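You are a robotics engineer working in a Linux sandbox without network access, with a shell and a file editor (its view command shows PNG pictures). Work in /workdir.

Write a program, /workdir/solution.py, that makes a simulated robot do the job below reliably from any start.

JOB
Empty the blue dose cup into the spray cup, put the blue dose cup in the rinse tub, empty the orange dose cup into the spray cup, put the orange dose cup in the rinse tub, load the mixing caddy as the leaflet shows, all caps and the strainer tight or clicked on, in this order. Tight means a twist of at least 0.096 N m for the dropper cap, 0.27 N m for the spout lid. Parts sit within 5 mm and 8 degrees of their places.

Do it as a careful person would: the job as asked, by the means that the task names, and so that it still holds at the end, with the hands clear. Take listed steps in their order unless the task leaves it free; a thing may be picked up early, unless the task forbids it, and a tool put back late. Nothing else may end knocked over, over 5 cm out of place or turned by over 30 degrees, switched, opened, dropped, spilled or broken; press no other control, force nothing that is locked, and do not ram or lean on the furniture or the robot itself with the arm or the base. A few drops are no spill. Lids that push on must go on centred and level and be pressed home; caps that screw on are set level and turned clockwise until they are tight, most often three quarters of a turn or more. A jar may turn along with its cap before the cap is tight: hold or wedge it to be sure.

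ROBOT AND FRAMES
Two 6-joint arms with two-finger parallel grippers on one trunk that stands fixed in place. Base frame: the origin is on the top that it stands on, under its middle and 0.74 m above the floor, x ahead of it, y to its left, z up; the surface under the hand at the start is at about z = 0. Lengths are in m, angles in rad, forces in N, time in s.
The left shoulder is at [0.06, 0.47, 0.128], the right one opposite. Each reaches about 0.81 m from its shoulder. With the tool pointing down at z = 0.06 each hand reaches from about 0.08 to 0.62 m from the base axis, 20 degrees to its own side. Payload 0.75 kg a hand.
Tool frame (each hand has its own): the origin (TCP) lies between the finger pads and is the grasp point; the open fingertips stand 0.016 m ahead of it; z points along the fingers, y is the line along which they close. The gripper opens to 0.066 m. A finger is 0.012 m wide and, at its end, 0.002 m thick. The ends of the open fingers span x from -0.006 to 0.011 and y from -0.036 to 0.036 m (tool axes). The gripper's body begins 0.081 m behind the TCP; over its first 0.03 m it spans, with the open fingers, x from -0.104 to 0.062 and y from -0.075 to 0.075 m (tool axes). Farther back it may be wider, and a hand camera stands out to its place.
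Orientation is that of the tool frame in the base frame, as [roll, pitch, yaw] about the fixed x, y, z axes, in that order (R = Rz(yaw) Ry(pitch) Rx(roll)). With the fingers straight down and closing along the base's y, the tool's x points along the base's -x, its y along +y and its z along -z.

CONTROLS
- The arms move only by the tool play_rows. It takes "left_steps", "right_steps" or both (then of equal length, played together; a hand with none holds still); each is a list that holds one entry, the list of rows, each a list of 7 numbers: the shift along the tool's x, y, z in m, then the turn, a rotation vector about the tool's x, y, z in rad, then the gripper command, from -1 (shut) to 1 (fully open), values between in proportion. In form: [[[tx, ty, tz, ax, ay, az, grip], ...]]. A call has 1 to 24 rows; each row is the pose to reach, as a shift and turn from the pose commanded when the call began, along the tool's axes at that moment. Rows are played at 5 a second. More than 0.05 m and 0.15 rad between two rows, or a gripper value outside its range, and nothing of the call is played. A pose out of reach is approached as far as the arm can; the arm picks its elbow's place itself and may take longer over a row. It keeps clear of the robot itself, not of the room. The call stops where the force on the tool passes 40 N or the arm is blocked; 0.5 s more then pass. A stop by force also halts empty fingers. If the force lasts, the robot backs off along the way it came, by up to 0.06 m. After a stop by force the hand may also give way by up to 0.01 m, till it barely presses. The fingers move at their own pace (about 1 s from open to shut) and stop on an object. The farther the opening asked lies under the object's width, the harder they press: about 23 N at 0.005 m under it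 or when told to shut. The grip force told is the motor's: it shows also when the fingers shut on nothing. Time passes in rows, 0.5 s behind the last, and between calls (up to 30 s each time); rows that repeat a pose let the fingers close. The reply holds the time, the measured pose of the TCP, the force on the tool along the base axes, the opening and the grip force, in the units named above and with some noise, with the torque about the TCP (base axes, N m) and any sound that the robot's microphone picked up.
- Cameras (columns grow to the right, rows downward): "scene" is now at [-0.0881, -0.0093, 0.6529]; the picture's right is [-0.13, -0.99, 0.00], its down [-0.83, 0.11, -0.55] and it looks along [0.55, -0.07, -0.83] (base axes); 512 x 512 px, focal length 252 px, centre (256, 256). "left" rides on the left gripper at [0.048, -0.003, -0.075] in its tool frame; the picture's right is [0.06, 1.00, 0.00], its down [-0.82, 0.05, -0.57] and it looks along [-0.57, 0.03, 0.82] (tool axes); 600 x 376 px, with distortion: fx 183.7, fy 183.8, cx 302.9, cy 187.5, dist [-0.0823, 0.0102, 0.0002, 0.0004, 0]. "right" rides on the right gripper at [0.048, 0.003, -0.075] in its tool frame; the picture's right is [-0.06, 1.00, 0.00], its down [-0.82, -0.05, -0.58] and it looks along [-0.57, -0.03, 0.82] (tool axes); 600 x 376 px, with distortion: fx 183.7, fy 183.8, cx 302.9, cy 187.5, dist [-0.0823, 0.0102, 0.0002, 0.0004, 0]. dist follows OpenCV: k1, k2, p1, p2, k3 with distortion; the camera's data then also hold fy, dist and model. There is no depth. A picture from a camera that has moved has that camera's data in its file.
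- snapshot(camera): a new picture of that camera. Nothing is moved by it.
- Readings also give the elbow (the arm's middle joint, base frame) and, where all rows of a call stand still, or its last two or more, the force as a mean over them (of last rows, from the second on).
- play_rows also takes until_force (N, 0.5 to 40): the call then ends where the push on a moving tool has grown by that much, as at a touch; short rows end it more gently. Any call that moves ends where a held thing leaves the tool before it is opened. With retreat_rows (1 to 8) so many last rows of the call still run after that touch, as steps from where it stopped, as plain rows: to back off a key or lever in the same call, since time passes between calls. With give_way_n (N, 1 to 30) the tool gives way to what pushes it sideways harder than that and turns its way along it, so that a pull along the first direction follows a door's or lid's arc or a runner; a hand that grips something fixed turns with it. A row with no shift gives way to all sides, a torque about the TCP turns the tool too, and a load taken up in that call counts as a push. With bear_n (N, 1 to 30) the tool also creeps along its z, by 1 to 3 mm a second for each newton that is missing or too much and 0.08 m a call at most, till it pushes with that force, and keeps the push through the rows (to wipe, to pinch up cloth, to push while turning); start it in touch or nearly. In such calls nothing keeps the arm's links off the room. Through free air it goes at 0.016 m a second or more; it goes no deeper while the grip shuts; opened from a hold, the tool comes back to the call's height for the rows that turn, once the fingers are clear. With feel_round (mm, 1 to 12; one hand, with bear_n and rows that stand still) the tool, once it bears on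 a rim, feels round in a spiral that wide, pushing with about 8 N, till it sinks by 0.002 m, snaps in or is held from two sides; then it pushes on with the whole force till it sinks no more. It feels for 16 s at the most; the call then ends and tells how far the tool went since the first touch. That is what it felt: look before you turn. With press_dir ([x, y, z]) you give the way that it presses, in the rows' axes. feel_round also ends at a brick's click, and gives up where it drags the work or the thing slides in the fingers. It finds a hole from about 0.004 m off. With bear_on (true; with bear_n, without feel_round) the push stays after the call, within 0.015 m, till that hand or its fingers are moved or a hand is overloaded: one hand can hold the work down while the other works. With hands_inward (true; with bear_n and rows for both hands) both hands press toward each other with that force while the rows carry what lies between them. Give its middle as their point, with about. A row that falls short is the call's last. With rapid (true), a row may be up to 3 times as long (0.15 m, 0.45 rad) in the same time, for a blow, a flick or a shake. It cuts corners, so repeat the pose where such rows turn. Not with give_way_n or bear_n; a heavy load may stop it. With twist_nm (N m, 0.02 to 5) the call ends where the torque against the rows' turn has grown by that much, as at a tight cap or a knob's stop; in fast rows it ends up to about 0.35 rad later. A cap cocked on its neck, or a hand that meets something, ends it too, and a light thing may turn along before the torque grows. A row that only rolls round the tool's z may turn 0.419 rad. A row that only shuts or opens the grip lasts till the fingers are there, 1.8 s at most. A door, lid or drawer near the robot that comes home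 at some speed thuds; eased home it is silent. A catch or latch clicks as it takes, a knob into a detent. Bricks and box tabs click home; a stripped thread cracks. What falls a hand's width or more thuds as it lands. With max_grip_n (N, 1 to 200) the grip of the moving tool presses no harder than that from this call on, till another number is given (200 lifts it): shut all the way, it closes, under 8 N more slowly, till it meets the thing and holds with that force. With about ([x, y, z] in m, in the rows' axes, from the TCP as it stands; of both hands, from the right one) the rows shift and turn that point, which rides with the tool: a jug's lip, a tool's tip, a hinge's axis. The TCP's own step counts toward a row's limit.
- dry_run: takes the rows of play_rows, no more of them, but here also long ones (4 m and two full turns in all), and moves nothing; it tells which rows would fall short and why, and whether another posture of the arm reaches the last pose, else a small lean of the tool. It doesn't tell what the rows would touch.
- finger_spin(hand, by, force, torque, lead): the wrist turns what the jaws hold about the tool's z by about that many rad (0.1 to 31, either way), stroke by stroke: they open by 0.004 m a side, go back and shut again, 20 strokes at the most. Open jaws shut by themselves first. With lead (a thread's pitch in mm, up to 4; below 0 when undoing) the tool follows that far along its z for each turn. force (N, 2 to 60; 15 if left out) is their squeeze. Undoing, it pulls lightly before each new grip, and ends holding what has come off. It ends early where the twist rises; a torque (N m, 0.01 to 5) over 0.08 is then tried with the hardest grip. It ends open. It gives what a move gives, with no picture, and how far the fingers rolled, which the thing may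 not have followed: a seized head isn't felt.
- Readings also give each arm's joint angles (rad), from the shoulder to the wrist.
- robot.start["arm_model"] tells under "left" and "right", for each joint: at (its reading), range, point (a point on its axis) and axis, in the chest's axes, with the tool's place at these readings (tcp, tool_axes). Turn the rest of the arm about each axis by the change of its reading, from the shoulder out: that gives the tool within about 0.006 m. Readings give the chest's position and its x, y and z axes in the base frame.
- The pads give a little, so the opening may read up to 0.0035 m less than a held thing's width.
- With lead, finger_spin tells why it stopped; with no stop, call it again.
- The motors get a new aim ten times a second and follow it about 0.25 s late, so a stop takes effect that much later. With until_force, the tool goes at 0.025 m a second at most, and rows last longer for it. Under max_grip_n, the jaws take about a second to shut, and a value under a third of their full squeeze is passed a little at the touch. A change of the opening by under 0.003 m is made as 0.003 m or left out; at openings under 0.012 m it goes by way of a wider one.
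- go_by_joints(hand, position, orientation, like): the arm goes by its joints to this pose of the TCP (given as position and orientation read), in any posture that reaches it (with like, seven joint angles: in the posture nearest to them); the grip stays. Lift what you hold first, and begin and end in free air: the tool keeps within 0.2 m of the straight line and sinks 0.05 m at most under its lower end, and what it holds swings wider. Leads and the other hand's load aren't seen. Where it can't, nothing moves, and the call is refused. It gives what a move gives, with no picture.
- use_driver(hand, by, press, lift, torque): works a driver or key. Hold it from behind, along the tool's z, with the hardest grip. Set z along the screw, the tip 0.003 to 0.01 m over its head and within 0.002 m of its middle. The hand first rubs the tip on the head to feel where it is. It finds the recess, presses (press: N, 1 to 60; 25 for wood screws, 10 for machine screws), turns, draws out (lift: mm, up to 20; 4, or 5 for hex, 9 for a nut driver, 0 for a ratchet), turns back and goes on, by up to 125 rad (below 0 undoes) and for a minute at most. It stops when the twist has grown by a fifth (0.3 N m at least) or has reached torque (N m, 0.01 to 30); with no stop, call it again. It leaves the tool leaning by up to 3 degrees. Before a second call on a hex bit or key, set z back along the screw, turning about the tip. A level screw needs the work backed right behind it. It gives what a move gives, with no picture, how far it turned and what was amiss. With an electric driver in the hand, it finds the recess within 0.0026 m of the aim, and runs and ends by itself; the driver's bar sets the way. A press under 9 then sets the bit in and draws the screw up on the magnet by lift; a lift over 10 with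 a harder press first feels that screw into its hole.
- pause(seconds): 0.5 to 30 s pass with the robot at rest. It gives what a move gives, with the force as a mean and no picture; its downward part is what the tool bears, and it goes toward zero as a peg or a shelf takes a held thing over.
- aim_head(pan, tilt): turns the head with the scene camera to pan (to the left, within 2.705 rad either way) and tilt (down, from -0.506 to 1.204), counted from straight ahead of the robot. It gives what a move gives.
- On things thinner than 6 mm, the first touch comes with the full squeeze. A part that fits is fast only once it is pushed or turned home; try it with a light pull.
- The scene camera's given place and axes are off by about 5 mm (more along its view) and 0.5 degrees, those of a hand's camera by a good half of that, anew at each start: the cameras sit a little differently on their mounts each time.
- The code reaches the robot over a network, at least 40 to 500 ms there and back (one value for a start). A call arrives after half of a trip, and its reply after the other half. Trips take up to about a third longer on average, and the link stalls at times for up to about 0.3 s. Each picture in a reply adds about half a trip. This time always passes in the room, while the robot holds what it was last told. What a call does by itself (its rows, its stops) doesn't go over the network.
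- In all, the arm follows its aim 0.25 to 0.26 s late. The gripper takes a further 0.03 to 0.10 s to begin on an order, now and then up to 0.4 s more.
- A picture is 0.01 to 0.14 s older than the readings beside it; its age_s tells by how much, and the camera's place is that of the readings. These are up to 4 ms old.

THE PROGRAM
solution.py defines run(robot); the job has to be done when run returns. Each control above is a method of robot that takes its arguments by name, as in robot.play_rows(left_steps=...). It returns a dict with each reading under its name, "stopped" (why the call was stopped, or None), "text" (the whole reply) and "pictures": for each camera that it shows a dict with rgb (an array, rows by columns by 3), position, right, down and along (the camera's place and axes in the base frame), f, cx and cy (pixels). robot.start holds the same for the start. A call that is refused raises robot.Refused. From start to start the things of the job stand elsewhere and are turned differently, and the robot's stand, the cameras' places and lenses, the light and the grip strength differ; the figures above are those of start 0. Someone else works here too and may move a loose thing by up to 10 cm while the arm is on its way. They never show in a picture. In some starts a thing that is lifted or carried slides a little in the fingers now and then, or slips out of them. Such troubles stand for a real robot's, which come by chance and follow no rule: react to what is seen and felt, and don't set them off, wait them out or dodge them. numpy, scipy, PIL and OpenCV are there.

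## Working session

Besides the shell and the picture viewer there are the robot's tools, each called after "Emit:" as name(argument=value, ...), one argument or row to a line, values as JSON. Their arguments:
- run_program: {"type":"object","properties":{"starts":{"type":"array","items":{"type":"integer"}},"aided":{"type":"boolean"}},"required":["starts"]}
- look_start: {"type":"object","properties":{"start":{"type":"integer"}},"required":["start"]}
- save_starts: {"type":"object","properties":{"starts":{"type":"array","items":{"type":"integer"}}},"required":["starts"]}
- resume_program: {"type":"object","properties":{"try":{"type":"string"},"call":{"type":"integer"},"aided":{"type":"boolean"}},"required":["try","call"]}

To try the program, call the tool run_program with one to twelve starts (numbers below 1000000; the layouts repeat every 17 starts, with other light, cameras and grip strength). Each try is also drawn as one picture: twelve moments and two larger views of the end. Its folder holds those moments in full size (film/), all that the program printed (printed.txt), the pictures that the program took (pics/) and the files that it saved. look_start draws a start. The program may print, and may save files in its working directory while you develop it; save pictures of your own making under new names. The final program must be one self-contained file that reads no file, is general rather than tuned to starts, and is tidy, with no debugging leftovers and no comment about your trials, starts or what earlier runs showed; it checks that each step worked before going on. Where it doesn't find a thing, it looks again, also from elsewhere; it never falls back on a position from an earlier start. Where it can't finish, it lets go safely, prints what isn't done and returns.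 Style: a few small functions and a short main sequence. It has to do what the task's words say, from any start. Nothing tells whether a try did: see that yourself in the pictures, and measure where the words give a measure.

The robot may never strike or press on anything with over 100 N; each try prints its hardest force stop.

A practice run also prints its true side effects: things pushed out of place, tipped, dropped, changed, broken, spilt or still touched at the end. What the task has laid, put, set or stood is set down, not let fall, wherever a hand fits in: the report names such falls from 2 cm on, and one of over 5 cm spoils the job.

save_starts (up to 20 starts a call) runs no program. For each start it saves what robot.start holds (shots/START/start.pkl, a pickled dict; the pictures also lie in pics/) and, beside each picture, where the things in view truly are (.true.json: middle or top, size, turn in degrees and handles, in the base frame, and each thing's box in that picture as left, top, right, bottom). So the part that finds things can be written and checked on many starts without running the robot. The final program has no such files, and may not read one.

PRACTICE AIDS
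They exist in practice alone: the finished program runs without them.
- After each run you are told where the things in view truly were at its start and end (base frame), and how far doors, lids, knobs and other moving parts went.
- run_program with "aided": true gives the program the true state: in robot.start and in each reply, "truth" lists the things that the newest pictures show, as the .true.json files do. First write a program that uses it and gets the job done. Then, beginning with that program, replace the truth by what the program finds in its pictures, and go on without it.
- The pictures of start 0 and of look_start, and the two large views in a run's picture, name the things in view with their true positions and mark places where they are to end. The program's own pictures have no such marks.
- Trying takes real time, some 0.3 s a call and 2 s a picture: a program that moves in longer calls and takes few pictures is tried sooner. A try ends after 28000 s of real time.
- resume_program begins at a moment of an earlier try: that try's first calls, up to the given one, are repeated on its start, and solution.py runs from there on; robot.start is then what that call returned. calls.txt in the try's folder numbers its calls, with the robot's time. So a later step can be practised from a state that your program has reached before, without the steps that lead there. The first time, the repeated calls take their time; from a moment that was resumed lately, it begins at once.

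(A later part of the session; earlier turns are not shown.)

```bash
cd /workdir; cat src/p4_world.py
```

```text
# ---------------------------------------------------------------- what is believed about robot and things

class Belief:
    """Mean and covariance of all unknown errors."""

    def __init__(self):
        self.mean, self.covariance = np.zeros(0), np.zeros((0, 0))

    def add(self, spreads):
        slot = np.arange(len(spreads)) + len(self.mean)
        self.mean, self.covariance = np.pad(self.mean, (0, len(slot))), np.pad(self.covariance, (0, len(slot)))
        self.loosen(slot, np.diag(np.square(spreads)))
        return slot

    def fade(self, slot, share):
        self.mean[slot] *= share
        self.covariance[slot] *= share
        self.covariance[:, slot] *= share

    def loosen(self, slot, covariance):
        self.covariance[np.ix_(slot, slot)] += covariance

    def saved(self):
        return self.mean.copy(), self.covariance.copy()

    def restore(self, saved):
        self.mean, self.covariance = saved[0].copy(), saved[1].copy()

    def twists(self, slot, pose_for):
        """How a pose that depends on a slot's errors moves with each error, in the base frame."""
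        poses = pose_for(self.mean[slot] + 1e-6 * np.eye(len(slot) + 1, len(slot)))
        twists = np.zeros((6, len(self.mean)))
        twists[:, slot] = adjoint(poses[-1]) @ gap(poses[-1], poses[:-1]).T / 1e-6
        return twists


def spread(across, height, tilt, yaw):
    return np.array([across, across, height, tilt, tilt, yaw])


class Head:
    """The scene camera."""

    def __init__(self, belief):
        self.belief, self.name, self.gain = belief, "scene", np.ones(3, np.float32)
        self.slot = belief.add(spread(5 * MM, 8 * MM, 0.5 * DEG, 0.5 * DEG))

    def setting(self, told_pose):
        return told_pose

    def camera_at(self, told_pose, errors=None):
        return told_pose @ nudge(self.belief.mean[self.slot] if errors is None else errors)

    def forget_posture(self):
        """The head stays as it is."""


class ArmModel:
    """Where an arm truly is at given joint readings."""

    BASE, OFFSETS, SAG, REST, MOUNT = (slice(i, i + 6) for i in range(0, 30, 6))
    REST_SPREAD = spread(0.5 * MM, 0.5 * MM, 0.002, 0.002)

    def __init__(self, belief, name):
        self.belief, self.name, self.gain = belief, name, np.ones(3, np.float32)
        self.slot = belief.add(np.r_[spread(5 * MM, 4 * MM, 0.005, 0.005), [0.03] * 6, [0.008] * 6,
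                                     self.REST_SPREAD, spread(3 * MM, 3 * MM, 0.006, 0.006)])
        self.told_shoulder, self.mount = shift(*SHOULDERS[name]), camera_mount(name)
        self.q, self.seen_at, self.width = np.zeros(6), np.zeros(6), OPENING

    def setting(self, told_camera):
        return joints_for(inverse(self.told_shoulder) @ told_camera @ inverse(self.mount))

    def links_at(self, q, errors=None):
        errors = self.belief.mean[self.slot] if errors is None else errors
        shoulder = self.told_shoulder @ nudge(errors[..., self.BASE])
        q = q + errors[..., self.OFFSETS] + errors[..., self.SAG] * gravity_loads(q)
        elbow, _, tool = link_poses(q)
        return shoulder @ turn(Z, q[..., 0]) @ turn(Y, q[..., 1]), shoulder @ elbow, shoulder @ tool @ nudge(errors[..., self.REST])

    def tool_at(self, q, errors=None):
        return self.links_at(q, errors)[2]

    def camera_at(self, q, errors=None):
        errors = self.belief.mean[self.slot] if errors is None else errors
        return self.tool_at(q, errors) @ self.mount @ nudge(errors[..., self.MOUNT])

    def joints_to(self, tool):
        """The readings at which the tool truly has a pose."""
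        errors = self.belief.mean[self.slot]
        q = joints_for(inverse(self.told_shoulder @ nudge(errors[self.BASE])) @ tool @ inverse(nudge(errors[self.REST])))
        q = q - errors[self.OFFSETS]
        return q - errors[self.SAG] * gravity_loads(q)

    @property
    def tool(self):
        return self.tool_at(self.q)

    def bodies(self, q=None, width=None):
        """Shapes and poses of fingers, hand and links."""
        upper_arm, forearm, tool = self.links_at(self.q if q is None else q)
        half = (self.width if width is None else width) / 2
        return ([(shape, tool @ shift(y=sign * half)) for sign, shape in FINGERS] + [(shape, tool) for shape in HAND_BLOCKS]
                + [(FOREARM_BLOCK, forearm), (UPPER_ARM_BLOCK, upper_arm)])

    def forget_posture(self):
        """What the model left unexplained in one posture holds less in another."""
        share = np.exp(-0.03 - norm(self.q - self.seen_at) / 0.7)
        self.belief.fade(self.slot[self.REST], share)
        self.belief.loosen(self.slot[self.REST], np.diag((1 - share ** 2) * self.REST_SPREAD ** 2))
        self.seen_at = self.q


class Thing:
    """A shape with its pose: in the base frame, or in the tool frame of the arm that holds it."""

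    def __init__(self, belief, name, shape):
        self.belief, self.name, self.shape = belief, name, shape
        self.slot = belief.add(np.r_[np.zeros(6), 4 * MM])
        self.anchor, self.holder, self.known, self.seated = np.eye(4), None, False, False

    @property
    def local_pose(self):
        return self.anchor @ nudge(self.belief.mean[self.slot[:6]])

    @property
    def pose(self):
        return self.holder.tool @ self.local_pose if self.holder else self.local_pose

    @property
    def middle(self):
        return carry(self.pose, self.shape.middle[None])[0]

    def put(self, pose, spreads, holder=None):
        self.anchor, self.holder, self.known = inverse(holder.tool) @ pose if holder else pose, holder, True
        self.belief.fade(self.slot[:6], 0)
        self.loosen(spreads)

    def loosen(self, spreads):
        """Adds doubt along and about the base's axes, at the thing's middle; if held, the tool's axes, at the TCP."""
        steps = adjoint(inverse(self.local_pose) @ (np.eye(4) if self.holder else shift(*self.middle))) * spreads
        steps[5] *= self.name in FLATS
        self.belief.loosen(self.slot[:6], steps @ steps.T)

    def twists(self):
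        """How its pose, and the level of a liquid in it, move with each error."""
        twists = np.zeros((7, len(self.belief.mean)))
        if self.holder:
            twists[:6] = self.belief.twists(self.holder.slot, lambda errors: self.holder.tool_at(self.holder.q, errors))
        twists[:6, self.slot[:6]], twists[6, self.slot[6]] = adjoint(self.pose), 1
        return twists

    def placed(self, outline):
        """Outline points in the base frame, with a liquid's surface level."""
        pose, points = self.pose, outline["point"].copy()
        rise = self.belief.mean[self.slot[6]] - points[:, :2] @ pose[2, :2] / max(pose[2, 2], 0.5)
        points[:, 2] += outline["liquid"] * rise
        return carry(pose, points)


class World:
    """All things, and the ways to correct and find them in pictures."""

    def __init__(self, belief, arms):
        self.belief, self.arms, self.head = belief, arms, Head(belief)
        self.unseen_height = 0.17
        self.things = {name: Thing(belief, name, shape) for name, shape in {**FLATS, **PARTS}.items()}

    def __getitem__(self, name):
        return self.things[name]

    def known(self, names=None):
        return [thing for name, thing in self.things.items() if thing.known and (names is None or name in names)]

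    def bodies(self, without=()):
        return FIXTURES + [(thing.shape, thing.pose) for thing in self.known() if thing not in without]

    def view(self, camera, picture):
        bodies = [body for arm in self.arms for body in arm.bodies()[:len(FINGERS) if arm is camera else None]]
        return View(camera, picture, bodies)

    def visible_outline(self, view, thing):
        pose = thing.pose
        outline = thing.shape.outline(carry(inverse(pose), view.eye[None])[0])
        pixels, inside = view.project(carry(pose, outline["point"]))
        spacing = np.clip(view.focal[0] * thing.shape.reach / norm(thing.middle - view.eye) / 15, 0.7, 3)
        outline = outline[inside][np.unique((pixels[inside] / spacing).round() @ (1, 2000), return_index=True)[1]]
        outline = outline[~hidden(view.eye, carry(pose, outline["point"]), [(thing.shape, pose)], -0.5 * MM)]
        return outline[~hidden(view.eye, thing.placed(outline), view.robot_bodies + self.bodies([thing]), 1.5 * MM)]

    def measure(self, view, thing, outline, camera_twists, zoom, blur):
        """Finds the edges near a thing's outline, and how they would move with its pose against the camera."""
        points, rotation = thing.placed(outline), thing.pose[:3, :3]
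        pixels = view.project(points)[0]
        slopes = np.stack([view.project(points + 1e-5 * axis)[0] - pixels for axis in np.eye(3)], -1) / 1e-5
        tangents, outward = ((slopes @ (outline[field] @ rotation.T)[..., None])[..., 0] for field in ("tangent", "outward"))
        normals = unit(tangents)[:, ::-1] * (1, -1)
        normals *= np.where((normals * outward).sum(-1, keepdims=True) < 0, -1, 1)
        pulls = (normals[:, None] @ slopes)[:, 0]
        rows = np.c_[pulls, np.cross(points, pulls), outline["liquid"] * (pulls @ rotation[:, 2])]
        twists = thing.twists() - np.pad(camera_twists, ((0, 1), (0, 0)))
        frame = np.pad(adjoint(shift(*thing.middle)), (0, 1))
        floor = frame @ np.diag(np.r_[spread(blur, blur, *[0.1 * MM / thing.shape.reach + 2 * blur] * 2), 0] ** 2) @ frame.T
        doubt = np.sqrt(np.abs(((rows @ (twists @ self.belief.covariance @ twists.T + floor)) * rows).sum(-1)))
        reach = np.maximum(np.minimum(1.5 + 2.5 * doubt, 28) * zoom, 2)
        return Sighting(rows, twists, floor, reach, *find_edges(view, outline, pixels, normals, reach))

    def rough_fit(self, view, things, slot):
        """The errors in a slot, drawn from the belief, that make things resemble a picture best."""
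        random, covariance = np.random.default_rng(0), self.belief.covariance[np.ix_(slot, slot)]
        twists = {thing: (thing.twists()[:6] - view.twists())[:, slot] for thing in things}
        leaders = np.zeros((30, len(slot)))
        for scatter in (1, 0.4, 0.2, 0.1):
            draws = leaders + scatter * random.multivariate_normal(0 * leaders[0], covariance, (22, len(leaders)), check_valid="ignore")
            draws = draws.reshape(-1, len(slot))
            ratings = sum(resemblance(view, thing.shape, nudge(draws @ twist.T) @ thing.pose) for thing, twist in twists.items())
            leaders = draws[np.argsort(-ratings)[np.arange(30) // 3]]
        return self.belief.mean[slot] + leaders[0]

    def correct(self, view, things, keep_robot=False, vague_slot=None):
        """Fits the belief to the outlines of things in a picture; gives for each the share that was found."""
        belief, prior, zoom, settled = self.belief, self.belief.mean.copy(), 1.0, 0
        view.refresh()
        if vague_slot is not None:
            belief.mean[vague_slot], zoom = self.rough_fit(view, things, vague_slot), 0.4
            view.refresh()
        camera_twists, blur = (0 * view.twists(), 1.2 * MM) if keep_robot else (view.twists(), 0.15 * MM)
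        for round_number in range(12):
            if round_number % 2 == 0:
                outlines = {thing: self.visible_outline(view, thing) for thing in things}
            sightings = {thing: self.measure(view, thing, outline, camera_twists, zoom, blur)
                         for thing, outline in outlines.items() if len(outline) >= 10}
            if not sightings:
                belief.mean = prior
                return {}
            start = belief.mean.copy()
            for sharpness in (0.4, 1, 1):
                parts = [sighting.evidence(belief.mean - start, start - prior, sharpness) for sighting in sightings.values()]
                information, pull = (sum(part) for part in zip(*parts))
                covariance = np.linalg.solve(np.eye(len(prior)) + belief.covariance @ information, belief.covariance)
                belief.mean = prior + covariance @ pull
            view.refresh()
            zoom *= 0.62
            settled += all(sighting.reach.max() <= 2 for sighting in sightings.values())
            if settled == 2:
                break
        belief.covariance = (covariance + covariance.T) / 2
        return {thing: sighting.found_share() for thing, sighting in sightings.items() if len(sighting.offsets) >= 16}

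    def follow_up(self, thing, view):
        """Tries whether a thing that a picture does not confirm has shifted a little; gives the share found then."""
        before, share = self.belief.saved(), self.correct(view, [thing], keep_robot=True).get(thing, 0)
        self.belief.restore(before)
        thing.loosen(np.array([3 * MM, MM, 5 * MM, DEG, 8 * DEG, DEG]) if thing.holder else self.resting_spread(thing, thing.pose, 4 * MM))
        better = self.correct(view, [thing]).get(thing, 0)
        if better > max(share + 0.2, 0.55):
            return better
        self.belief.restore(before)
        view.refresh()
        return share

    def floor_under(self, points, without=()):
        """Height of what a thing would stand on at these places."""
        floor = np.zeros(points.shape[:-1])
        for flat in self.known(FLOOR_HEIGHTS):
            if flat not in without:
                local = carry(inverse(flat.pose), points)[..., :2]
                floor = np.maximum(floor, FLOOR_HEIGHTS[flat.name] * (np.abs(local) < flat.shape.corners[0, 2, :2]).all(-1))
        return floor

    def resting(self, thing, spots, lying):
        """Poses of a thing that stands or lies with its middle over spots, given as x, y and heading."""
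        poses = shift(spots[:, 0], spots[:, 1]) @ turn(Z, spots[:, 2])
        if thing.name in FLATS:
            return poses
        poses = poses @ turn(Y, lying * np.pi / 2) @ shift(*-thing.shape.middle)
        poses[:, 2, 3] += self.floor_under(spots) + np.where(lying, thing.shape.radius, thing.shape.height / 2)
        return poses

    def rate(self, thing, poses, views):
        """How well the pictures that should show it agree with a thing at each pose."""
        shape, others = thing.shape, self.bodies([thing])
        middles = carry(poses, shape.opaque.middle[None] if thing.name in PARTS else UP[None] * shape.height)[:, 0]
        total, weights = np.zeros(len(poses)), np.zeros(len(poses))
        for view in views:
            seen = np.nonzero(view.project(middles)[1])[0]
            if thing.name in PARTS:
                seen = seen[~hidden(view.eye, middles[seen], view.robot_bodies + others, 0)]
            if len(seen):
                weight = np.clip(view.focal[0] * shape.reach / norm(middles[seen] - view.eye) / 12, 0, 1)
                total[seen] += weight * resemblance(view, shape, poses[seen])
                weights[seen] += weight
        return total / (weights + 0.05 * len(views))

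    def likely_spots(self, thing, views, low, high, lying):
        """Places between two corners where the pictures show one of the thing's colours and nothing else stands."""
        shape = thing.shape.opaque
        step = np.clip(shape.reach / 5, 3 * MM, 7 * MM)
        spots = grid(np.arange(low[0], high[0], step), np.arange(low[1], high[1], step), [0])
        middles = carry(self.resting(thing, spots, lying), shape.middle[None])[:, 0]
        hits, looks = np.zeros(len(spots)), np.zeros(len(spots))
        for view in views:
            shades, inside = view.shades_at(middles)
            hits, looks = hits + colour_table()[shades, np.unique(shape.colours)[:, None]].max(0) * inside, looks + inside
        chosen = hits > 0.25 * looks
        if thing.name in PARTS:
            chosen[chosen] = clearance(middles[chosen], self.bodies([thing])) > 0.6 * min(shape.radius, shape.height / 2)
        return spots[chosen]

    def search(self, thing, views, low=TABLE_LOW, high=TABLE_HIGH):
        """The resting pose between two corners that fits the pictures best, and its rating."""
        random, best = np.random.default_rng(0), (None, 0.0)
        for lying, headings in WAYS_TO_REST.get(thing.name, STANDING_OR_LYING):
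            spots = self.likely_spots(thing, views, low, high, lying)
            spots = (spots[:, None] + np.outer(headings, UP)).reshape(-1, 3)
            if not len(spots):
                continue
            spots = spots[random.permutation(len(spots))[:20000]]
            for scatter in (1, 0.6, 0.3, 0):
                poses = self.resting(thing, spots, lying)
                ratings = self.rate(thing, poses, views)
                leaders = spots[np.argsort(-ratings)[:int(3 + 27 * scatter)]]
                jitter = scatter * random.normal(size=(20, len(leaders), 3)) * (3 * MM, 3 * MM, 3 * MM / thing.shape.reach)
                spots = np.concatenate([leaders, (leaders + jitter).reshape(-1, 3)])
            if ratings.max() - 0.04 * lying > best[1]:
                best = poses[ratings.argmax()], ratings.max() - 0.04 * lying
        return best

    def locate(self, things, views, least=0.3, low=TABLE_LOW, high=TABLE_HIGH):
        """Finds things anew; the clearest takes its place first, and those who wanted the same place search again."""
        for thing in things:
            thing.known = False
        finds = {thing: self.search(thing, views, low, high) for thing in things}
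        while finds:
            thing = max(finds, key=lambda candidate: finds[candidate][1])
            pose, rating = finds.pop(thing)
            if rating < least:
                return
            thing.put(pose, self.resting_spread(thing, pose, (3 if len(views) > 2 else 6) * MM))
            for view in sorted(views, key=lambda view: norm(view.eye - thing.middle))[:8][::-1]:
                self.correct(view, [thing], keep_robot=True)
            for rival, (pose, _) in finds.items():
                if pose is not None and clearance(carry(pose, rival.shape.skin), [(thing.shape, thing.pose)]).min() < -2 * MM:
                    finds[rival] = self.search(rival, views, low, high)

    def resting_spread(self, thing, pose, across):
        """The doubt about a resting pose: little in height and tilt, unless it lies or may lean on a board's edge."""
        if thing.name in FLATS:
            return spread(across, 0.05 * MM, 0.0005, across / thing.shape.reach)
        floors = self.floor_under(pose[:3, 3] + (thing.shape.radius + 4 * MM) * circle(16))
        if tilt_of(pose) < 45 * DEG and np.ptp(floors) == 0:
            return spread(across, 0.2 * MM, 0.2 * DEG, 0)
        return spread(across, 3 * MM, min(6 * MM / thing.shape.reach, 12 * DEG), across / thing.shape.reach)


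@dataclass
class Sighting:
    """The edges found near one thing's outline in one picture."""
    rows: np.ndarray
    twists: np.ndarray
    floor: np.ndarray
    reach: np.ndarray
    offsets: np.ndarray
    sureness: np.ndarray

    def evidence(self, since_search, before_search, sharpness):
        """Information matrix and vector; edges far from the present fit count little."""
        scale = self.reach / 4
        misfit = sharpness * (self.offsets - self.rows @ (self.twists @ since_search)) / scale
        weighted = self.rows.T * self.sureness / (1 + misfit ** 2) / scale ** 2
        information = weighted @ self.rows
        soften = np.linalg.inv(np.eye(7) + information @ self.floor)
        pull = weighted @ self.offsets + information @ self.twists @ before_search
        return self.twists.T @ soften @ information @ self.twists, self.twists.T @ soften @ pull

    def found_share(self):
        return np.mean((np.abs(self.offsets) < 1) & (self.sureness > 0.08))


def clearance(points, bodies):
    """Distance from points to the nearest of the bodies, up to 4 cm."""
    flat = points.reshape(-1, 3)
    distance = np.full(len(flat), 0.04)
    for shape, pose in bodies:
        near = np.nonzero(norm(flat - (pose[:3, :3] @ shape.middle + pose[:3, 3])) < shape.reach + 0.04)[0]
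        distance[near] = np.minimum(distance[near], shape.distance(carry(inverse(pose), flat[near])))
    return distance.reshape(points.shape[:-1])
```

```bash
cd /workdir; cat src/p5_motion.py src/p6_looking.py
```

```text
# ---------------------------------------------------------------- moving an arm

STIFFNESS = np.array([43, 265, 227, 10, 37, 10])
HOME = np.array([0, -0.45, 1.65, 0, 1.9, 0])


def subdivided(waypoints, pace):
    """The joint waypoints after the first, with more between them so that the tool steps no farther than the pace."""
    steps = []
    for start, end in zip(waypoints[:-1], waypoints[1:]):
        tools = link_poses(np.linspace(start, end, 9))[2]
        ways = gap(tools[:-1], tools[1:])
        count = 8 * max(norm(ways[:, :3]).max(), norm(ways[:, 3:]).max() / 3, np.abs(end - start).max() / 50) / pace
        steps.append(np.linspace(start, end, int(count) + 2)[1:])
    return np.concatenate(steps)


def straight(start, end, spacing=0.01):
    """Poses on the straight way from one pose to another, the first left out."""
    way = gap(start, end)
    count = int(max(norm(way[:3]), norm(way[3:]) / 8) / spacing) + 1
    return start @ nudge(np.linspace(0, 1, count + 1)[1:, None] * way)


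class Arm(ArmModel):
    """Drives an arm so that it comes to rest where it should, in spite of its joints' friction."""

    def __init__(self, robot, belief, name):
        super().__init__(belief, name)
        self.robot, self.opening, self.learned = robot, OPENING, np.zeros((2, 6))
        self.read(robot.start)
        self.command = self.stopped = self.grip = None

    def read(self, reply):
        rotation = Rotation.from_euler("xyz", reply[self.name + "_orientation"]).as_matrix()
        self.q = joints_for(inverse(self.told_shoulder) @ pose_of(reply[self.name + "_position"], rotation))
        self.width, self.reply = reply[self.name + "_width"], reply

    def told_tool(self, q):
        return self.told_shoulder @ link_poses(q)[2]

    def take_command(self):
        """Makes the robot's commanded pose known again by commanding the pose that the arm has."""
        self.command, tool = self.q, self.told_tool(self.q)
        self.read(self.robot.go_by_joints(hand=self.name, position=tool[:3, 3].tolist(),
                                          orientation=Rotation.from_matrix(tool[:3, :3]).as_euler("xyz").tolist()))

    def send(self, commands, **options):
        """Plays joint commands as rows; false if the robot stopped on the way."""
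        commands = subdivided([self.command, *commands], 0.044)
        for first in range(0, len(commands), 24):
            batch = commands[first:first + 24]
            rows = np.c_[gap(self.told_tool(self.command), self.told_tool(batch)), np.full(len(batch), 2 * self.opening / OPENING - 1)]
            self.read(self.robot.play_rows(**{self.name + "_steps": [rows.tolist()]}, **options))
            self.command = batch[-1]
            if self.reply["stopped"] or "out of reach" in self.reply["text"]:
                self.stopped = self.reply["stopped"] or "out of reach"
                self.take_command()
                return False
        return True

    def lead(self, q, way):
        """How far a command has to lie beyond each joint to move it down (-1), to hold it (0) or to move it up (1)."""
        shoulder = max(0.030 * np.sin(q[1] + q[2]) + 0.036 * np.sin(q[1] + UPPER_BEND), 0.008)
        sag = np.array([0, -0.001 - shoulder / 2, -0.006, 0, 0, 0]) + self.learned[0]
        friction = np.array([0.0035, shoulder / 2 - 0.001, 0.012, 0.003, 0.005, 0.004]) + self.learned[1]
        return sag + way * friction

    def jacobian(self):
        """Shift and turn of the TCP, in the base's axes, for each joint."""
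        tools = self.told_tool(self.q + 1e-6 * np.eye(7, 6))
        return np.kron(np.eye(2), tools[-1, :3, :3]) @ gap(tools[-1], tools[:-1]).T / 1e-6

    def follow(self, waypoints, pace=0.035, free=True, push=None, **options):
        """Goes through joint waypoints. In free air it learns the friction; in touch it can keep pushing with a force."""
        bias = 0 if push is None else self.jacobian()[:3].T @ push / STIFFNESS
        least = np.array([0.5, 0.7, 0.7, 1, 1, 2]) * (0.001 if push is None else 0.004)
        way, previous, commands = np.zeros(6), self.q, []
        for q in subdivided([self.q, *waypoints], pace):
            moves = np.abs(q - previous) > least
            way, previous = np.where(moves, np.sign(q - previous), way), np.where(moves, q, previous)
            commands.append(q + self.lead(q, way) + bias)
        arrived = self.send(commands + commands[-1:] * 2 + [q + self.lead(q, 0) + bias], **options)
        if arrived and free and push is None:
            self.learned = np.clip(self.learned + np.array([0.45 * way ** 2, 0.2 * way]) * (q - self.q), [[-0.04], [-0.003]], [[0.04], [0.004]])
        return arrived

    def go(self, waypoints, pace, **options):
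        if not self.follow(waypoints, pace, **options):
            raise Trouble(f"the {self.name} arm was stopped: {self.stopped}")

    def glide(self, tool, pace=0.02, **options):
        """Moves the tool on a straight line."""
        path = self.joints_to(straight(self.tool, tool, min(pace, 0.01)))
        if (limit_room(path) < -0.05).any():
            raise Trouble(f"the {self.name} arm cannot reach there")
        self.go(path, pace, **options)

    def settle(self, tool, tolerance, point=(0, 0, 0), pace=0.02):
        """Goes straight to a pose and corrects until a point of the tool is near enough to where it should be; height counts half."""
        for _ in range(6):
            self.glide(tool, pace)
            miss = carry(self.tool, np.array([point])) - carry(tool, np.array([point]))
            if norm(miss[0] * (1, 1, 0.5)) < tolerance and norm(gap(tool, self.tool)[3:]) < 15 * tolerance:
                break

    def set_fingers(self, opening, force=200):
        self.opening = np.clip(opening, 0, OPENING)
        self.send([self.command] * 4, max_grip_n=force)


def limit_room(q):
    """How far joints stay inside their limits."""
    return np.minimum(q - JOINTS_LOW, JOINTS_HIGH - q).min(-1)


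def room(world, arm, q, width=None, load=None, without=()):
    """For each set of joint readings, the gap between the arm, with a load (thing, pose in the tool), and all else."""
    bodies = arm.bodies(q, width)[:-1]
    points = [carry(pose, shape.skin) for shape, pose in bodies]
    padding = [np.full(len(shape.skin), 0 if i < len(FINGERS) else 5 * MM) for i, (shape, _) in enumerate(bodies)]
    without = [*without, *(thing for thing in world.known() if thing.holder is arm)]
    if load:
        points.append(carry(arm.tool_at(q) @ load[1], load[0].shape.skin))
        padding.append(np.zeros(len(load[0].shape.skin)))
        without.append(load[0])
    points = np.concatenate(points, -2)
    other_arm = [body for other in world.arms if other is not arm for body in other.bodies()]
    gaps = np.minimum(clearance(points, world.bodies(without) + other_arm), points[..., 2] - world.unseen_height)
    return (np.minimum(gaps, TABLE_HIGH[0] - points[..., 0]) - np.concatenate(padding)).min(-1)


def effort(start, end):
    return norm((end - start) * (1, 1, 0.8, 0.4, 0.4, 0.2))


def levelled(arm, path, load_pose):
    """A joint path with the tool turned as little as is needed to keep its load upright."""
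    tools = arm.tool_at(path)
    loads = tools @ load_pose
    righting = Rotation.from_rotvec(unit(np.cross(loads[:, :3, 2], UP)) * tilt_of(loads)[:, None])
    return arm.joints_to(pose_of(tools[:, :3, 3], righting.as_matrix() @ tools[:, :3, :3]))


def detours(arm, goal):
    """Ways round, the short ones first: up from the start, in toward the arm's easy reach, and out and down to the goal."""
    random, ends, routes = np.random.default_rng(0), arm.tool_at(np.array([arm.q, goal])), []
    shoulder = arm.told_shoulder[:3, 3]
    easy = shoulder + 0.36 * unit((ends[:, :3, 3].mean(0) - shoulder) * (1, 1, 0)) + 0.08 * UP
    for _ in range(300):
        lifted = shift(z=random.uniform(0, 0.16, 2)) @ ends
        drawn_in = shift(*(random.random() * (random.normal(easy, 0.05) - lifted[:, :3, 3])).T) @ lifted
        stops = arm.joints_to(np.array([lifted[0], *drawn_in, lifted[1]]))
        routes.append([q for q in stops if random.random() < 0.65 and limit_room(q) > -0.05] or [HOME])
    yield from sorted(routes, key=lambda route: effort(np.array([arm.q, *route]), np.array([*route, goal])).sum())


def plan_path(world, arm, goal, load=None):
    """A joint path to a goal that keeps clear of everything, and keeps a cup upright."""
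    if limit_room(goal) < -0.05:
        return None
    margin = np.clip(room(world, arm, np.array([arm.q, goal]), load=load) - 2 * MM, -0.01, 0.02)
    for route in chain([[]], detours(arm, goal)):
        path = subdivided([arm.q, *route, goal], 0.02)
        if load and load[0].name in OPEN_CUPS:
            path = levelled(arm, path, load[1])
            if limit_room(path).min() < -0.05 or np.abs(np.diff([arm.q, *path], axis=0)).max() > 0.5:
                continue
        places = arm.tool_at(path)[:, :3, 3]
        from_ends = norm(places[:, None] - [arm.tool[:3, 3], places[-1]])
        needed = np.minimum((margin + 0.2 * np.maximum(from_ends - 0.01, 0)).min(-1), 0.02)
        if all((room(world, arm, path[first::4], load=load) >= needed[first::4]).all() for first in range(min(4, len(path)))):
            return path if load and load[0].name in OPEN_CUPS else [*route, goal]
    return None


def travel(world, arm, *goals):
    """Moves an arm by its joints, round all that stands in the way, to the first of some goals that it can get to."""
    load = next(((thing, thing.local_pose) for thing in world.known() if thing.holder is arm), None)
    for goal in goals:
        path = plan_path(world, arm, goal, load)
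        if path is not None:
            return arm.go(path, 0.022 if load else 0.035)
    raise Trouble(f"no clear way for the {arm.name} arm")


def viewpoints(world, arm, target, distance, earlier=()):
    """Joint readings from which the hand's camera sees a point, from farther off if need be, and if possible unlike earlier ones."""
    tilt, heading, roll, farther = grid(np.array([5, 20, 35, 50, 62, 75]) * DEG, np.arange(0, 360, 30) * DEG,
                                        np.arange(0, 360, 45) * DEG, [1, 1.4, 2]).T
    q = arm.joints_to(shift(*target) @ turn(Z, heading) @ turn(Y, np.pi - tilt) @ turn(Z, roll) @ shift(-0.02, 0, -distance * farther))
    costs = effort(arm.q, q) + 8 * farther + np.where((limit_room(q) > 0.05) & (np.abs(q[:, 3::2]) < (1.7, 2.3)).all(-1), 0, np.inf)
    if len(earlier):
        costs -= 2 * norm(q[:, None] - np.array(earlier)).min(-1).clip(0, 1.5)
    bodies = world.bodies() + [body for other in world.arms if other is not arm for body in other.bodies()]
    bodies = [(shape, pose) for shape, pose in bodies if shape.distance(carry(inverse(pose), target[None])) > 0.012]
    for candidate in q[np.argsort(costs)[:np.isfinite(costs).sum()]]:
        if not hidden(arm.camera_at(candidate)[:3, 3], target[None], bodies, 0.01)[0] and room(world, arm, candidate) > 0.02:
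            yield candidate


# ---------------------------------------------------------------- looking

FOUND_SHARE = 0.4


class Cell:
    """The robot with what it believes."""

    def __init__(self, robot):
        belief = Belief()
        self.robot, self.arms = robot, [Arm(robot, belief, name) for name in SHOULDERS]
        self.world, self.views = World(belief, self.arms), []
        for arm in self.arms:
            arm.take_command()

    def other(self, arm):
        return self.arms[arm is self.arms[0]]

    def picture(self, camera):
        view = self.world.view(camera, self.robot.snapshot(camera=camera.name)["pictures"][camera.name])
        if camera in self.arms:
            camera.q = view.setting
        self.views = self.views[-39:] + [view]
        return view

    def look(self, camera, vague=False):
        """Takes a picture and corrects the belief with it; gives for each thing the share of its outline that was found."""
        world = self.world
        camera.forget_posture()
        view, before = self.picture(camera), world.belief.saved()
        shares = world.correct(view, world.known(), vague_slot=camera.slot if vague else None)
        strays = [thing for thing, share in shares.items() if share < FOUND_SHARE and thing.name != "leaflet"]
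        if strays and not vague:
            world.belief.restore(before)
            shares = world.correct(view, [thing for thing in world.known() if thing not in strays])
            shares.update({thing: world.follow_up(thing, view) for thing in strays})
        return shares

    def aim(self, arm, target, distance, earlier=()):
        """Points a hand's camera at a place."""
        travel(self.world, arm, *islice(viewpoints(self.world, arm, np.asarray(target), distance, earlier), 0, 24, 3))

    def rest(self, arm):
        travel(self.world, arm, HOME)


def find_furniture(cell):
    """Finds caddy, boards and tub in the scene picture: the cups' board is left of the caddy, the bottles' right of it."""
    world, view = cell.world, cell.picture(cell.world.head)
    for name in FLOOR_HEIGHTS:
        low, high = TABLE_LOW.copy(), TABLE_HIGH.copy()
        if name.endswith("board"):
            (low if name == "cup board" else high)[Y] = world["caddy"].middle[Y]
        pose, rating = world.search(world[name], [view], low, high)
        if rating > 0.35:
            world[name].put(pose, world.resting_spread(world[name], pose, 8 * MM))
    world.correct(view, world.known())
    for flat in world.known():
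        flat.loosen(world.resting_spread(flat, flat.pose, 4 * MM))
    return view


def survey(cell):
    """Looks over the whole table with both hands, which also shows the errors of arms and cameras, and finds all things."""
    world = cell.world
    for arm in cell.arms:
        arm.follow([HOME])
    overview = find_furniture(cell)
    for arm, side in zip(cell.arms, (1, -1)):
        postures = []
        for x, y, distance in ((0.33, 0.06, 0.28), (0.48, 0.25, 0.27), (0.33, 0.38, 0.25), (0.15, 0.2, 0.25),
                               (0.2, 0.02, 0.25), (0.42, 0.05, 0.26), (0.33, 0.05, 0.3), (0.35, 0.25, 0.33)):
            cell.aim(arm, (x, y * side, 0), distance, postures)
            cell.look(arm, vague=len(postures) < 3)
            postures.append(arm.q)
        cell.rest(arm)
    world.correct(overview, world.known())
    for view in cell.views:
        view.refresh()
    world.locate([world["leaflet"]], cell.views, low=world["caddy"].middle[:2] + (0.08, -0.4))
    world.locate([world[name] for name in PARTS], cell.views)
    world.unseen_height = 0


def inspect(cell, thing):
    """Looks at a loose thing closely from two sides and decides anew how it rests."""
    world, postures = cell.world, []
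    arm = cell.arms[int(thing.middle[Y] < 0)]
    for _ in range(2):
        cell.aim(arm, thing.middle, 0.07 + 1.2 * thing.shape.reach, postures)
        cell.look(arm)
        postures.append(arm.q)
    world.locate([thing], cell.views[-2:], low=thing.middle[:2] - 0.025, high=thing.middle[:2] + 0.025)
    return arm
```

```bash
cd /workdir; cat src/p7_handling.py src/p8_closing.py
```

```text
# ---------------------------------------------------------------- choosing grips and places

PAD_MIDDLE = 2.5 * MM
AZIMUTHS = turn(Z, np.arange(0, 360, 10) * DEG)


@dataclass
class Grip:
    """Fingers across a round thing: the held point of its axis lies at a depth ahead of the TCP, the tool leans on the axis."""
    height: float
    depth: float
    lean: float
    width: float
    force: float
    cost: float

    @property
    def pose(self):
        return shift(z=self.height) @ turn(Y, np.pi + self.lean) @ shift(-PAD_MIDDLE * min(abs(self.lean) / 0.5, 1), 0, -self.depth)

    @property
    def opening(self):
        return min(self.width + 18 * MM, OPENING)


def grips(name, height, depth, leans, force=200, cost=0.0):
    """Grips at a height and depth in mm, the first lean being the best; the camera is on top where the lean is positive."""
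    shape = PARTS[name]
    width = 2 * np.interp(height * MM, shape.z, shape.r)
    return [Grip(height * MM, depth * MM, lean * DEG, width, force, cost + abs(lean - leans[0]) / 40) for lean in leans]


def cap_grips(name, height):
    return (grips(name, height - 8, 8, (0, 12, -12)) + grips(name, height - 6.5, 10, (30, -30, 45, -45, 60, -60), cost=1)
            + grips(name, height / 2, 10, (135, -135), cost=1))


def bottle_grips(name, height, waist):
    return grips(name, height - 8, 8, (0, 15, -15, 30, -30)) + grips(name, waist, 2, (50, -50, 65, -65, 40, -40), cost=1.5)


GRIPS = {
    "reducer": bottle_grips("reducer", 148, 92), "gloss": bottle_grips("gloss", 118, 72), "paint": bottle_grips("paint", 97, 58),
    **{name: cap_grips(name, 19) for name in ("orange cap", "blue cap", "black cap")},
    "dust cap": cap_grips("dust cap", 28),
    "spout lid": grips("spout lid", 28, 11, (0, 12, -12, 25, -25)),
    "spray cup": grips("spray cup", 68, 4, (0, 15, -15, 30, -30, 45, -45), force=14),
    "strainer": grips("strainer", 18.5, 12, (45, -45, 55, -55, 35, -35, 0, 135, -135)),
    **{name: grips(name, 29, 6, (40, 30, -40, -30, -55, 15, 0), force=7) for name in DOSE_CUPS},
}


@dataclass
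class Seat:
    """Where a thing belongs: a pose on another thing, or on the table, and how far it goes in after the first touch."""
    base: Thing
    offset: np.ndarray
    depth: float = 0.0

    @property
    def pose(self):
        return self.base.pose @ self.offset if self.base else self.offset

    def moved(self, step):
        return Seat(self.base, self.offset @ step, self.depth)

    def miss(self, thing):
        """Where a thing's foot is, seen from the seat."""
        return (inverse(self.pose) @ thing.pose)[:3, 3]


def posture_cost(q):
    """Low where the joints are far from their limits and the wrist is not wound up; endless beyond the limits."""
    spare = limit_room(q)
    return np.where(spare > 0, 0.25 * q[..., 3] ** 2 + 0.06 * q[..., 5] ** 2 + 2 * np.maximum(0.45 - spare, 0), np.inf)


def tightness_cost(gaps):
    return np.where(gaps > 0.5 * MM, 0.4 / np.maximum(gaps / MM, 0.5) ** 0.5, np.inf)


def holding_costs(world, arm, thing, seat, hold, opening):
    """For each azimuth of a hold, how awkward it is to have a thing on a seat, to back off from it and to lift it."""
    tools = seat.pose @ AZIMUTHS @ hold
    q = arm.joints_to(np.array([tools, tools @ shift(z=-0.05), shift(z=0.02 + seat.depth) @ tools]))
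    costs = posture_cost(q[0]) + np.where(limit_room(q[1:]).min(0) > -0.05, 0, np.inf)
    lever = norm(seat.pose[:2, 2] * (hold[2, 3] - thing.shape.height / 2))
    costs += np.where((tilt_of(tools) > 100 * DEG) & (lever < 0.04), 8 * tools[:, 2, 1] ** 2, np.inf)
    fine = np.isfinite(costs)
    if fine.any():
        costs[fine] += tightness_cost((room(world, arm, q[:, fine], opening, without=[thing]) - [[0], [4 * MM], [2 * MM]]).min(0))
    return costs


def grip_costs(world, thing, seat):
    """How awkward it is to hold a thing on a seat, for each arm, grip and azimuth."""
    return np.array([[holding_costs(world, arm, thing, seat, grip.pose, grip.opening) + grip.cost / 2
                      for grip in GRIPS[thing.name]] for arm in world.arms])


@dataclass
class Hold:
    """An arm with a grip at one azimuth of a thing, or at several in the order of a clockwise turn."""
    arm: Arm
    grip: Grip
    poses: np.ndarray


def choose_hold(world, thing, later_costs):
    """The best hold on a thing where it is, given what each arm and grip will cost later on; None if there is none."""
    costs = grip_costs(world, thing, Seat(None, thing.pose)) + later_costs[..., None]
    if np.isfinite(costs.min()):
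        arm, number, azimuth = np.unravel_index(costs.argmin(), costs.shape)
        grip = GRIPS[thing.name][number]
        return Hold(world.arms[arm], grip, AZIMUTHS[azimuth] @ grip.pose)
    return None


def free_seats(world, thing, near):
    """Resting poses on the bare table and the boards, with room around them, those near a place first."""
    spots = grid(np.arange(0.13, 0.45, 0.02), np.arange(-0.34, 0.35, 0.02), [0])
    floors = world.floor_under(spots[:, None] + (thing.shape.radius + 0.012) * circle(12))
    spots = spots[(np.ptp(floors, axis=1) == 0) & (floors[:, 0] < 0.01)]
    gaps = clearance(spots[:, None] + UP * 0.025 + thing.shape.radius * circle(12), [
        body for body in world.bodies([thing]) if body[0].height > 0.01]).min(1)
    spots = spots[np.argsort(norm(spots[:, :2] - near) - 6 * gaps)[:np.sum(gaps > 0.015)]]
    for _ in range(6):
        if len(spots):
            yield Seat(None, world.resting(thing, spots[:1], False)[0])
            spots = spots[norm(spots - spots[0]) > 0.06]


def stopover(world, thing, final_costs):
    """A seat to which a thing can be brought, and from which it can be gripped so as to go on, with the hold to get it there."""
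    seats = list(free_seats(world, thing, (0.27, np.clip(thing.middle[Y], -0.1, 0.1))))
    if tilt_of(thing.pose) > 135 * DEG:
        seats = [Seat(None, world.resting(thing, np.array([[*seat.pose[:2, 3], heading]]), True)[0])
                 for seat in seats[:3] for heading in np.arange(0, 360, 90) * DEG]
    first_costs = grip_costs(world, thing, Seat(None, thing.pose)).min(-1)
    costs = [grip_costs(world, thing, seat).min(-1) for seat in seats]
    totals = [(first_costs + cost).min() + min((cost + final_costs).min(), 50) for cost in costs]
    if not np.isfinite(min(totals, default=np.inf)):
        raise Trouble(f"neither hand can take the {thing.name} anywhere")
    return seats[np.argmin(totals)], choose_hold(world, thing, costs[np.argmin(totals)])


def turned_seat(world, arm, thing, seat):
    """The seat, spun about its axis so that the arm gets the held thing there best."""
    hold = inverse(thing.local_pose)
    costs = holding_costs(world, arm, thing, seat, hold, arm.grip.opening)
    if not np.isfinite(costs.min()):
        raise Trouble(f"the {arm.name} arm cannot bring the {thing.name} to its place")
    return seat.moved(AZIMUTHS[np.argmin(costs + 0.15 * effort(arm.q, arm.joints_to(seat.pose @ AZIMUTHS @ hold)))])


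# ---------------------------------------------------------------- picking and placing

def confirm(cell, arm, thing, *around):
    """Looks from where the hand is and makes sure that a thing, and others if in view, are where they were believed to be."""
    before, shares = thing.middle, cell.look(arm)
    for seen in (thing, *around):
        if shares.get(seen, seen is not thing) < FOUND_SHARE or norm(thing.middle - before) > 0.015:
            raise Trouble(f"the {seen.name} is not where it was")


def approach(cell, thing, hold):
    """Brings the open fingers round a thing, looking on the way."""
    arm = hold.arm
    arm.opening = hold.grip.opening
    travel(cell.world, arm, arm.joints_to(thing.pose @ hold.poses @ shift(z=-0.05)))
    confirm(cell, arm, thing)
    arm.settle(thing.pose @ hold.poses @ shift(z=-0.02 - (hold.grip.depth < 5 * MM) * 0.01), 1.5 * MM)
    confirm(cell, arm, thing)
    arm.settle(thing.pose @ hold.poses, 0.8 * MM)


def squeeze(arm, thing, grip):
    arm.set_fingers(0, grip.force)
    if not -6 * MM < arm.width - grip.width < 3 * MM:
        raise Trouble(f"the fingers did not get the {thing.name}")


def pick(cell, thing, hold):
    """Grips a thing, which centres it between the fingers, and lifts it."""
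    arm, grip = hold.arm, hold.grip
    approach(cell, thing, hold)
    local = inverse(arm.tool) @ thing.pose
    squeeze(arm, thing, grip)
    point = carry(local, UP[None] * grip.height)[0] * (1, 0, 1)
    centred = along(point, local[:3, 2] * (1, 0, 1), local[:3, 0]) @ shift(z=-grip.height)
    thing.put(arm.tool @ centred, np.array([1.5 * MM, 0.4 * MM, 1.5 * MM, 0.6 * DEG, 3 * DEG, 0.6 * DEG]), arm)
    arm.grip = grip
    arm.glide(shift(z=0.02) @ arm.tool)
    confirm(cell, arm, thing)


def tool_for(thing, seat, height):
    """The tool's pose at which the held thing is at a height over its seat."""
    return shift(z=height) @ seat.pose @ inverse(thing.local_pose)


def lower(thing, seat):
    """Lowers a held thing step by step; false if it meets something before it is on its seat."""
    arm = thing.holder
    arm.settle(tool_for(thing, seat, seat.depth + 2.5 * MM), 0.6 * MM if seat.depth else 1.5 * MM, thing.local_pose[:3, 3])
    for height in [*np.arange(seat.depth - 5 * MM, MM, -9 * MM), -2 * MM]:
        arm.glide(tool_for(thing, seat, height), 0.004, free=False)
        if (thing.pose[2, 3] - seat.pose[2, 3]) > max(height, 0) + 3 * MM:
            return False
    return True


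def set_down(cell, thing, seat):
    """Carries a held thing over a seat, lines it up, with the other hand's camera if it has to fit, and lowers it."""
    world, arm, helper, postures = cell.world, thing.holder, cell.other(thing.holder), []
    seat, around = turned_seat(world, arm, thing, seat), [seat.base] if seat.base else []
    travel(world, arm, arm.joints_to(tool_for(thing, seat, seat.depth + 0.02)))
    for attempt in range(7):
        confirm(cell, arm, thing, *around)
        if seat.depth:
            arm.settle(tool_for(thing, seat, seat.depth + 6 * MM), MM, thing.local_pose[:3, 3])
            if attempt < 2:
                with suppress(Trouble):
                    cell.aim(helper, seat.pose[:3, 3] + UP * seat.depth, 0.07 + thing.shape.reach, postures)
                    postures.append(helper.q)
            confirm(cell, helper if postures else arm, thing, *around)
        if lower(thing, seat.moved(shift(*(attempt > 1) * MM * circle(5)[attempt % 5]))):
            return seat
        arm.glide(tool_for(thing, seat, seat.depth + 6 * MM))
    raise Trouble(f"the {thing.name} does not go onto its place")


def back_off(arm, opening):
    """Takes the strain out of the arm, opens the fingers and draws them away."""
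    arm.follow([arm.q], free=False)
    arm.set_fingers(opening)
    arm.glide(arm.tool @ shift(z=-0.04), 0.01)


def let_go(cell, thing):
    arm, pose = thing.holder, thing.pose
    thing.put(pose, spread(1.5 * MM, 1.5 * MM, 2 * DEG, 2 * DEG))
    back_off(arm, arm.grip.opening)
    confirm(cell, arm, thing)


def take_for(cell, thing, later_costs):
    """Gets a thing into a hand, with a grip that suits what is to come; sets it down and grips anew if need be."""
    for _ in range(3):
        hold = choose_hold(cell.world, thing, later_costs())
        if hold:
            return pick(cell, thing, hold)
        seat, hold = stopover(cell.world, thing, later_costs())
        pick(cell, thing, hold)
        set_down(cell, thing, seat)
        let_go(cell, thing)
        cell.rest(hold.arm)
    raise Trouble(f"no grip on the {thing.name} suits")


# ---------------------------------------------------------------- pouring

POUR_TILTS = np.arange(0, 126, 12.5) * DEG


def pouring_tools(dose, cup, hold, heading, side):
    """The tool's poses as a dose cup tips, toward a heading and over a side of its rim, into the cup's mouth."""
    mouth = carry(cup.pose, UP[None] * cup.shape.height)[0]
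    heights = 14 * MM + 36 * MM * np.maximum(np.cos(POUR_TILTS), 0) ** 2
    lips = (shift(*mouth) @ turn(Z, heading))[..., None, :, :] @ shift(-6 * MM, 0, heights) @ turn(Y, POUR_TILTS)
    return lips @ (shift(-dose.shape.radius, 0, -dose.shape.height) @ turn(Z, side) @ hold)[..., None, :, :]


def plan_pour(world, arm, dose, cup, hold, width):
    """The cost, heading and side of the best pour with a hold; the liquid runs out between the fingers."""
    closing = np.arctan2(hold[1, 1], hold[0, 1])
    heading, side = grid(np.arange(0, 360, 15) * DEG, np.array([60, 90, 120, -60, -90, -120]) * DEG - closing).T
    q = arm.joints_to(pouring_tools(dose, cup, hold, heading, side))
    costs = posture_cost(q).max(-1) + np.where(np.abs(np.diff(q, axis=1)).max((1, 2)) < 0.6, 0, np.inf) + np.cos(side + closing) ** 2
    for best in np.argsort(costs)[:min(np.isfinite(costs).sum(), 20)]:
        if room(world, arm, q[best], width, (dose, inverse(hold))).min() > 4 * MM:
            return costs[best], heading[best], side[best]
    return np.inf, None, None


def pouring_costs(world, dose, cup):
    return np.array([[plan_pour(world, arm, dose, cup, grip.pose, grip.width)[0] for grip in GRIPS[dose.name]] for arm in world.arms])


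def pour(cell, dose, cup):
    """Tips a held dose cup over the cup, looking while it is still too upright to run, and lets it drain."""
    world, arm = cell.world, dose.holder
    cost, *way = plan_pour(world, arm, dose, cup, inverse(dose.local_pose), arm.width)
    if not np.isfinite(cost):
        raise Trouble(f"the {dose.name} cannot be tipped over the {cup.name}")

    def path():
        return arm.joints_to(pouring_tools(dose, cup, inverse(dose.local_pose), *way))

    travel(world, arm, arm.joints_to(shift(z=0.012) @ arm.tool_at(path()[0])))
    confirm(cell, arm, dose, cup)
    arm.go(path()[:4], 0.015)
    confirm(cell, arm, dose, cup)
    arm.settle(arm.tool_at(path()[3]), 2 * MM)
    arm.go(path()[4:], 0.008)
    cell.robot.pause(seconds=5)
    world.belief.loosen(cup.slot[6:], (4 * MM) ** 2)
    confirm(cell, arm, dose)
    tilt = tilt_of(dose.pose)
    arm.go(path()[::-1], 0.02)
    if tilt < 105 * DEG:
        raise Trouble(f"the {dose.name} did not tip far enough")


# ---------------------------------------------------------------- screwing and clicking

def side_grips(name, heights):
    return [grip for height in heights for grip in grips(name, height, 8, (60, 50, 70, 80, -60, -70, -80, -90))]


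def twist_grips(name, height, depth):
    return grips(name, height, depth, (0, 10, -10, 20, -20, 30, -30)) + grips(name, height + 1, 10, (45, -45, 55, -55), cost=1)


SIDE_GRIPS = {"reducer": side_grips("reducer", (55, 80, 105)), "gloss": side_grips("gloss", (45, 62, 80)),
              "paint": side_grips("paint", (38, 48, 60)), "spray cup": side_grips("spray cup", (38, 47, 56))}
TWIST_GRIPS = {**{name: twist_grips(name, 12, 8) for name in ("orange cap", "blue cap", "black cap")},
               "spout lid": twist_grips("spout lid", 7, 9)}


def longest_run(fine):
    """The longest row of fine azimuths, clockwise."""
    runs = np.split(np.arange(2 * len(fine)), np.nonzero(~np.tile(fine, 2))[0])
    return max((run[fine[run % len(fine)]] for run in runs), key=len)[::-1] % len(fine)


def twist_choices(world, arm, jar, cap):
    """For each grip on a cap: joint readings at all azimuths, which of them are possible, and the arm's surface there."""
    for grip in TWIST_GRIPS[cap.name]:
        opening, q = min(grip.width + 10 * MM, OPENING), arm.joints_to(cap.pose @ AZIMUTHS @ grip.pose)
        fine = limit_room(q) > 0
        if fine.sum() > 2:
            fine[fine] = room(world, arm, q[fine], opening, without=[jar, cap]) > 1.5 * MM
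            yield grip, fine, np.concatenate([carry(pose, shape.skin) for shape, pose in arm.bodies(q, opening)[:-1]], -2)


def side_holds(world, arm, jar, cap):
    """The least awkward ways to hold a jar by its side, a few for each grip."""
    for grip in SIDE_GRIPS[jar.name]:
        tools = jar.pose @ AZIMUTHS @ grip.pose
        q = arm.joints_to(np.array([tools, tools @ shift(z=-0.04)]))
        fine = np.nonzero((limit_room(q) > 0).all(0))[0]
        if len(fine):
            fine = fine[room(world, arm, q[:, fine], grip.opening, without=[jar, cap]).min(0) > 1.5 * MM]
        for azimuth in fine[np.argsort(posture_cost(q[0, fine]))][:5:2]:
            yield Hold(arm, grip, AZIMUTHS[azimuth] @ grip.pose), q[0, azimuth]


def plan_twist(world, jar, cap):
    """One arm's hold on a jar and the other's on its cap that leave room for long strokes."""
    best = (-np.inf, None, None)
    for twister, holder in (world.arms, world.arms[::-1]):
        choices = list(twist_choices(world, twister, jar, cap))
        for hold, q in side_holds(world, holder, jar, cap):
            bodies = holder.bodies(q, hold.grip.width)[:-1]
            for grip, fine, skin in choices:
                costs = grip.cost + posture_cost(q) / 2
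                if 2 * np.log(np.clip(len(longest_run(fine)), 1, 16)) - costs <= best[0]:
                    continue
                gaps = np.zeros(len(fine))
                gaps[fine] = clearance(skin[fine], bodies).min(-1)
                for margin, bonus in ((25 * MM, 0), (15 * MM, -0.7), (7 * MM, -2)):
                    run = longest_run(gaps > margin)[:16]
                    score = 2 * np.log(len(run)) - costs + bonus if len(run) > 2 else -np.inf
                    if score > best[0]:
                        best = score, hold, Hold(twister, grip, AZIMUTHS[run] @ grip.pose)
    return best
```

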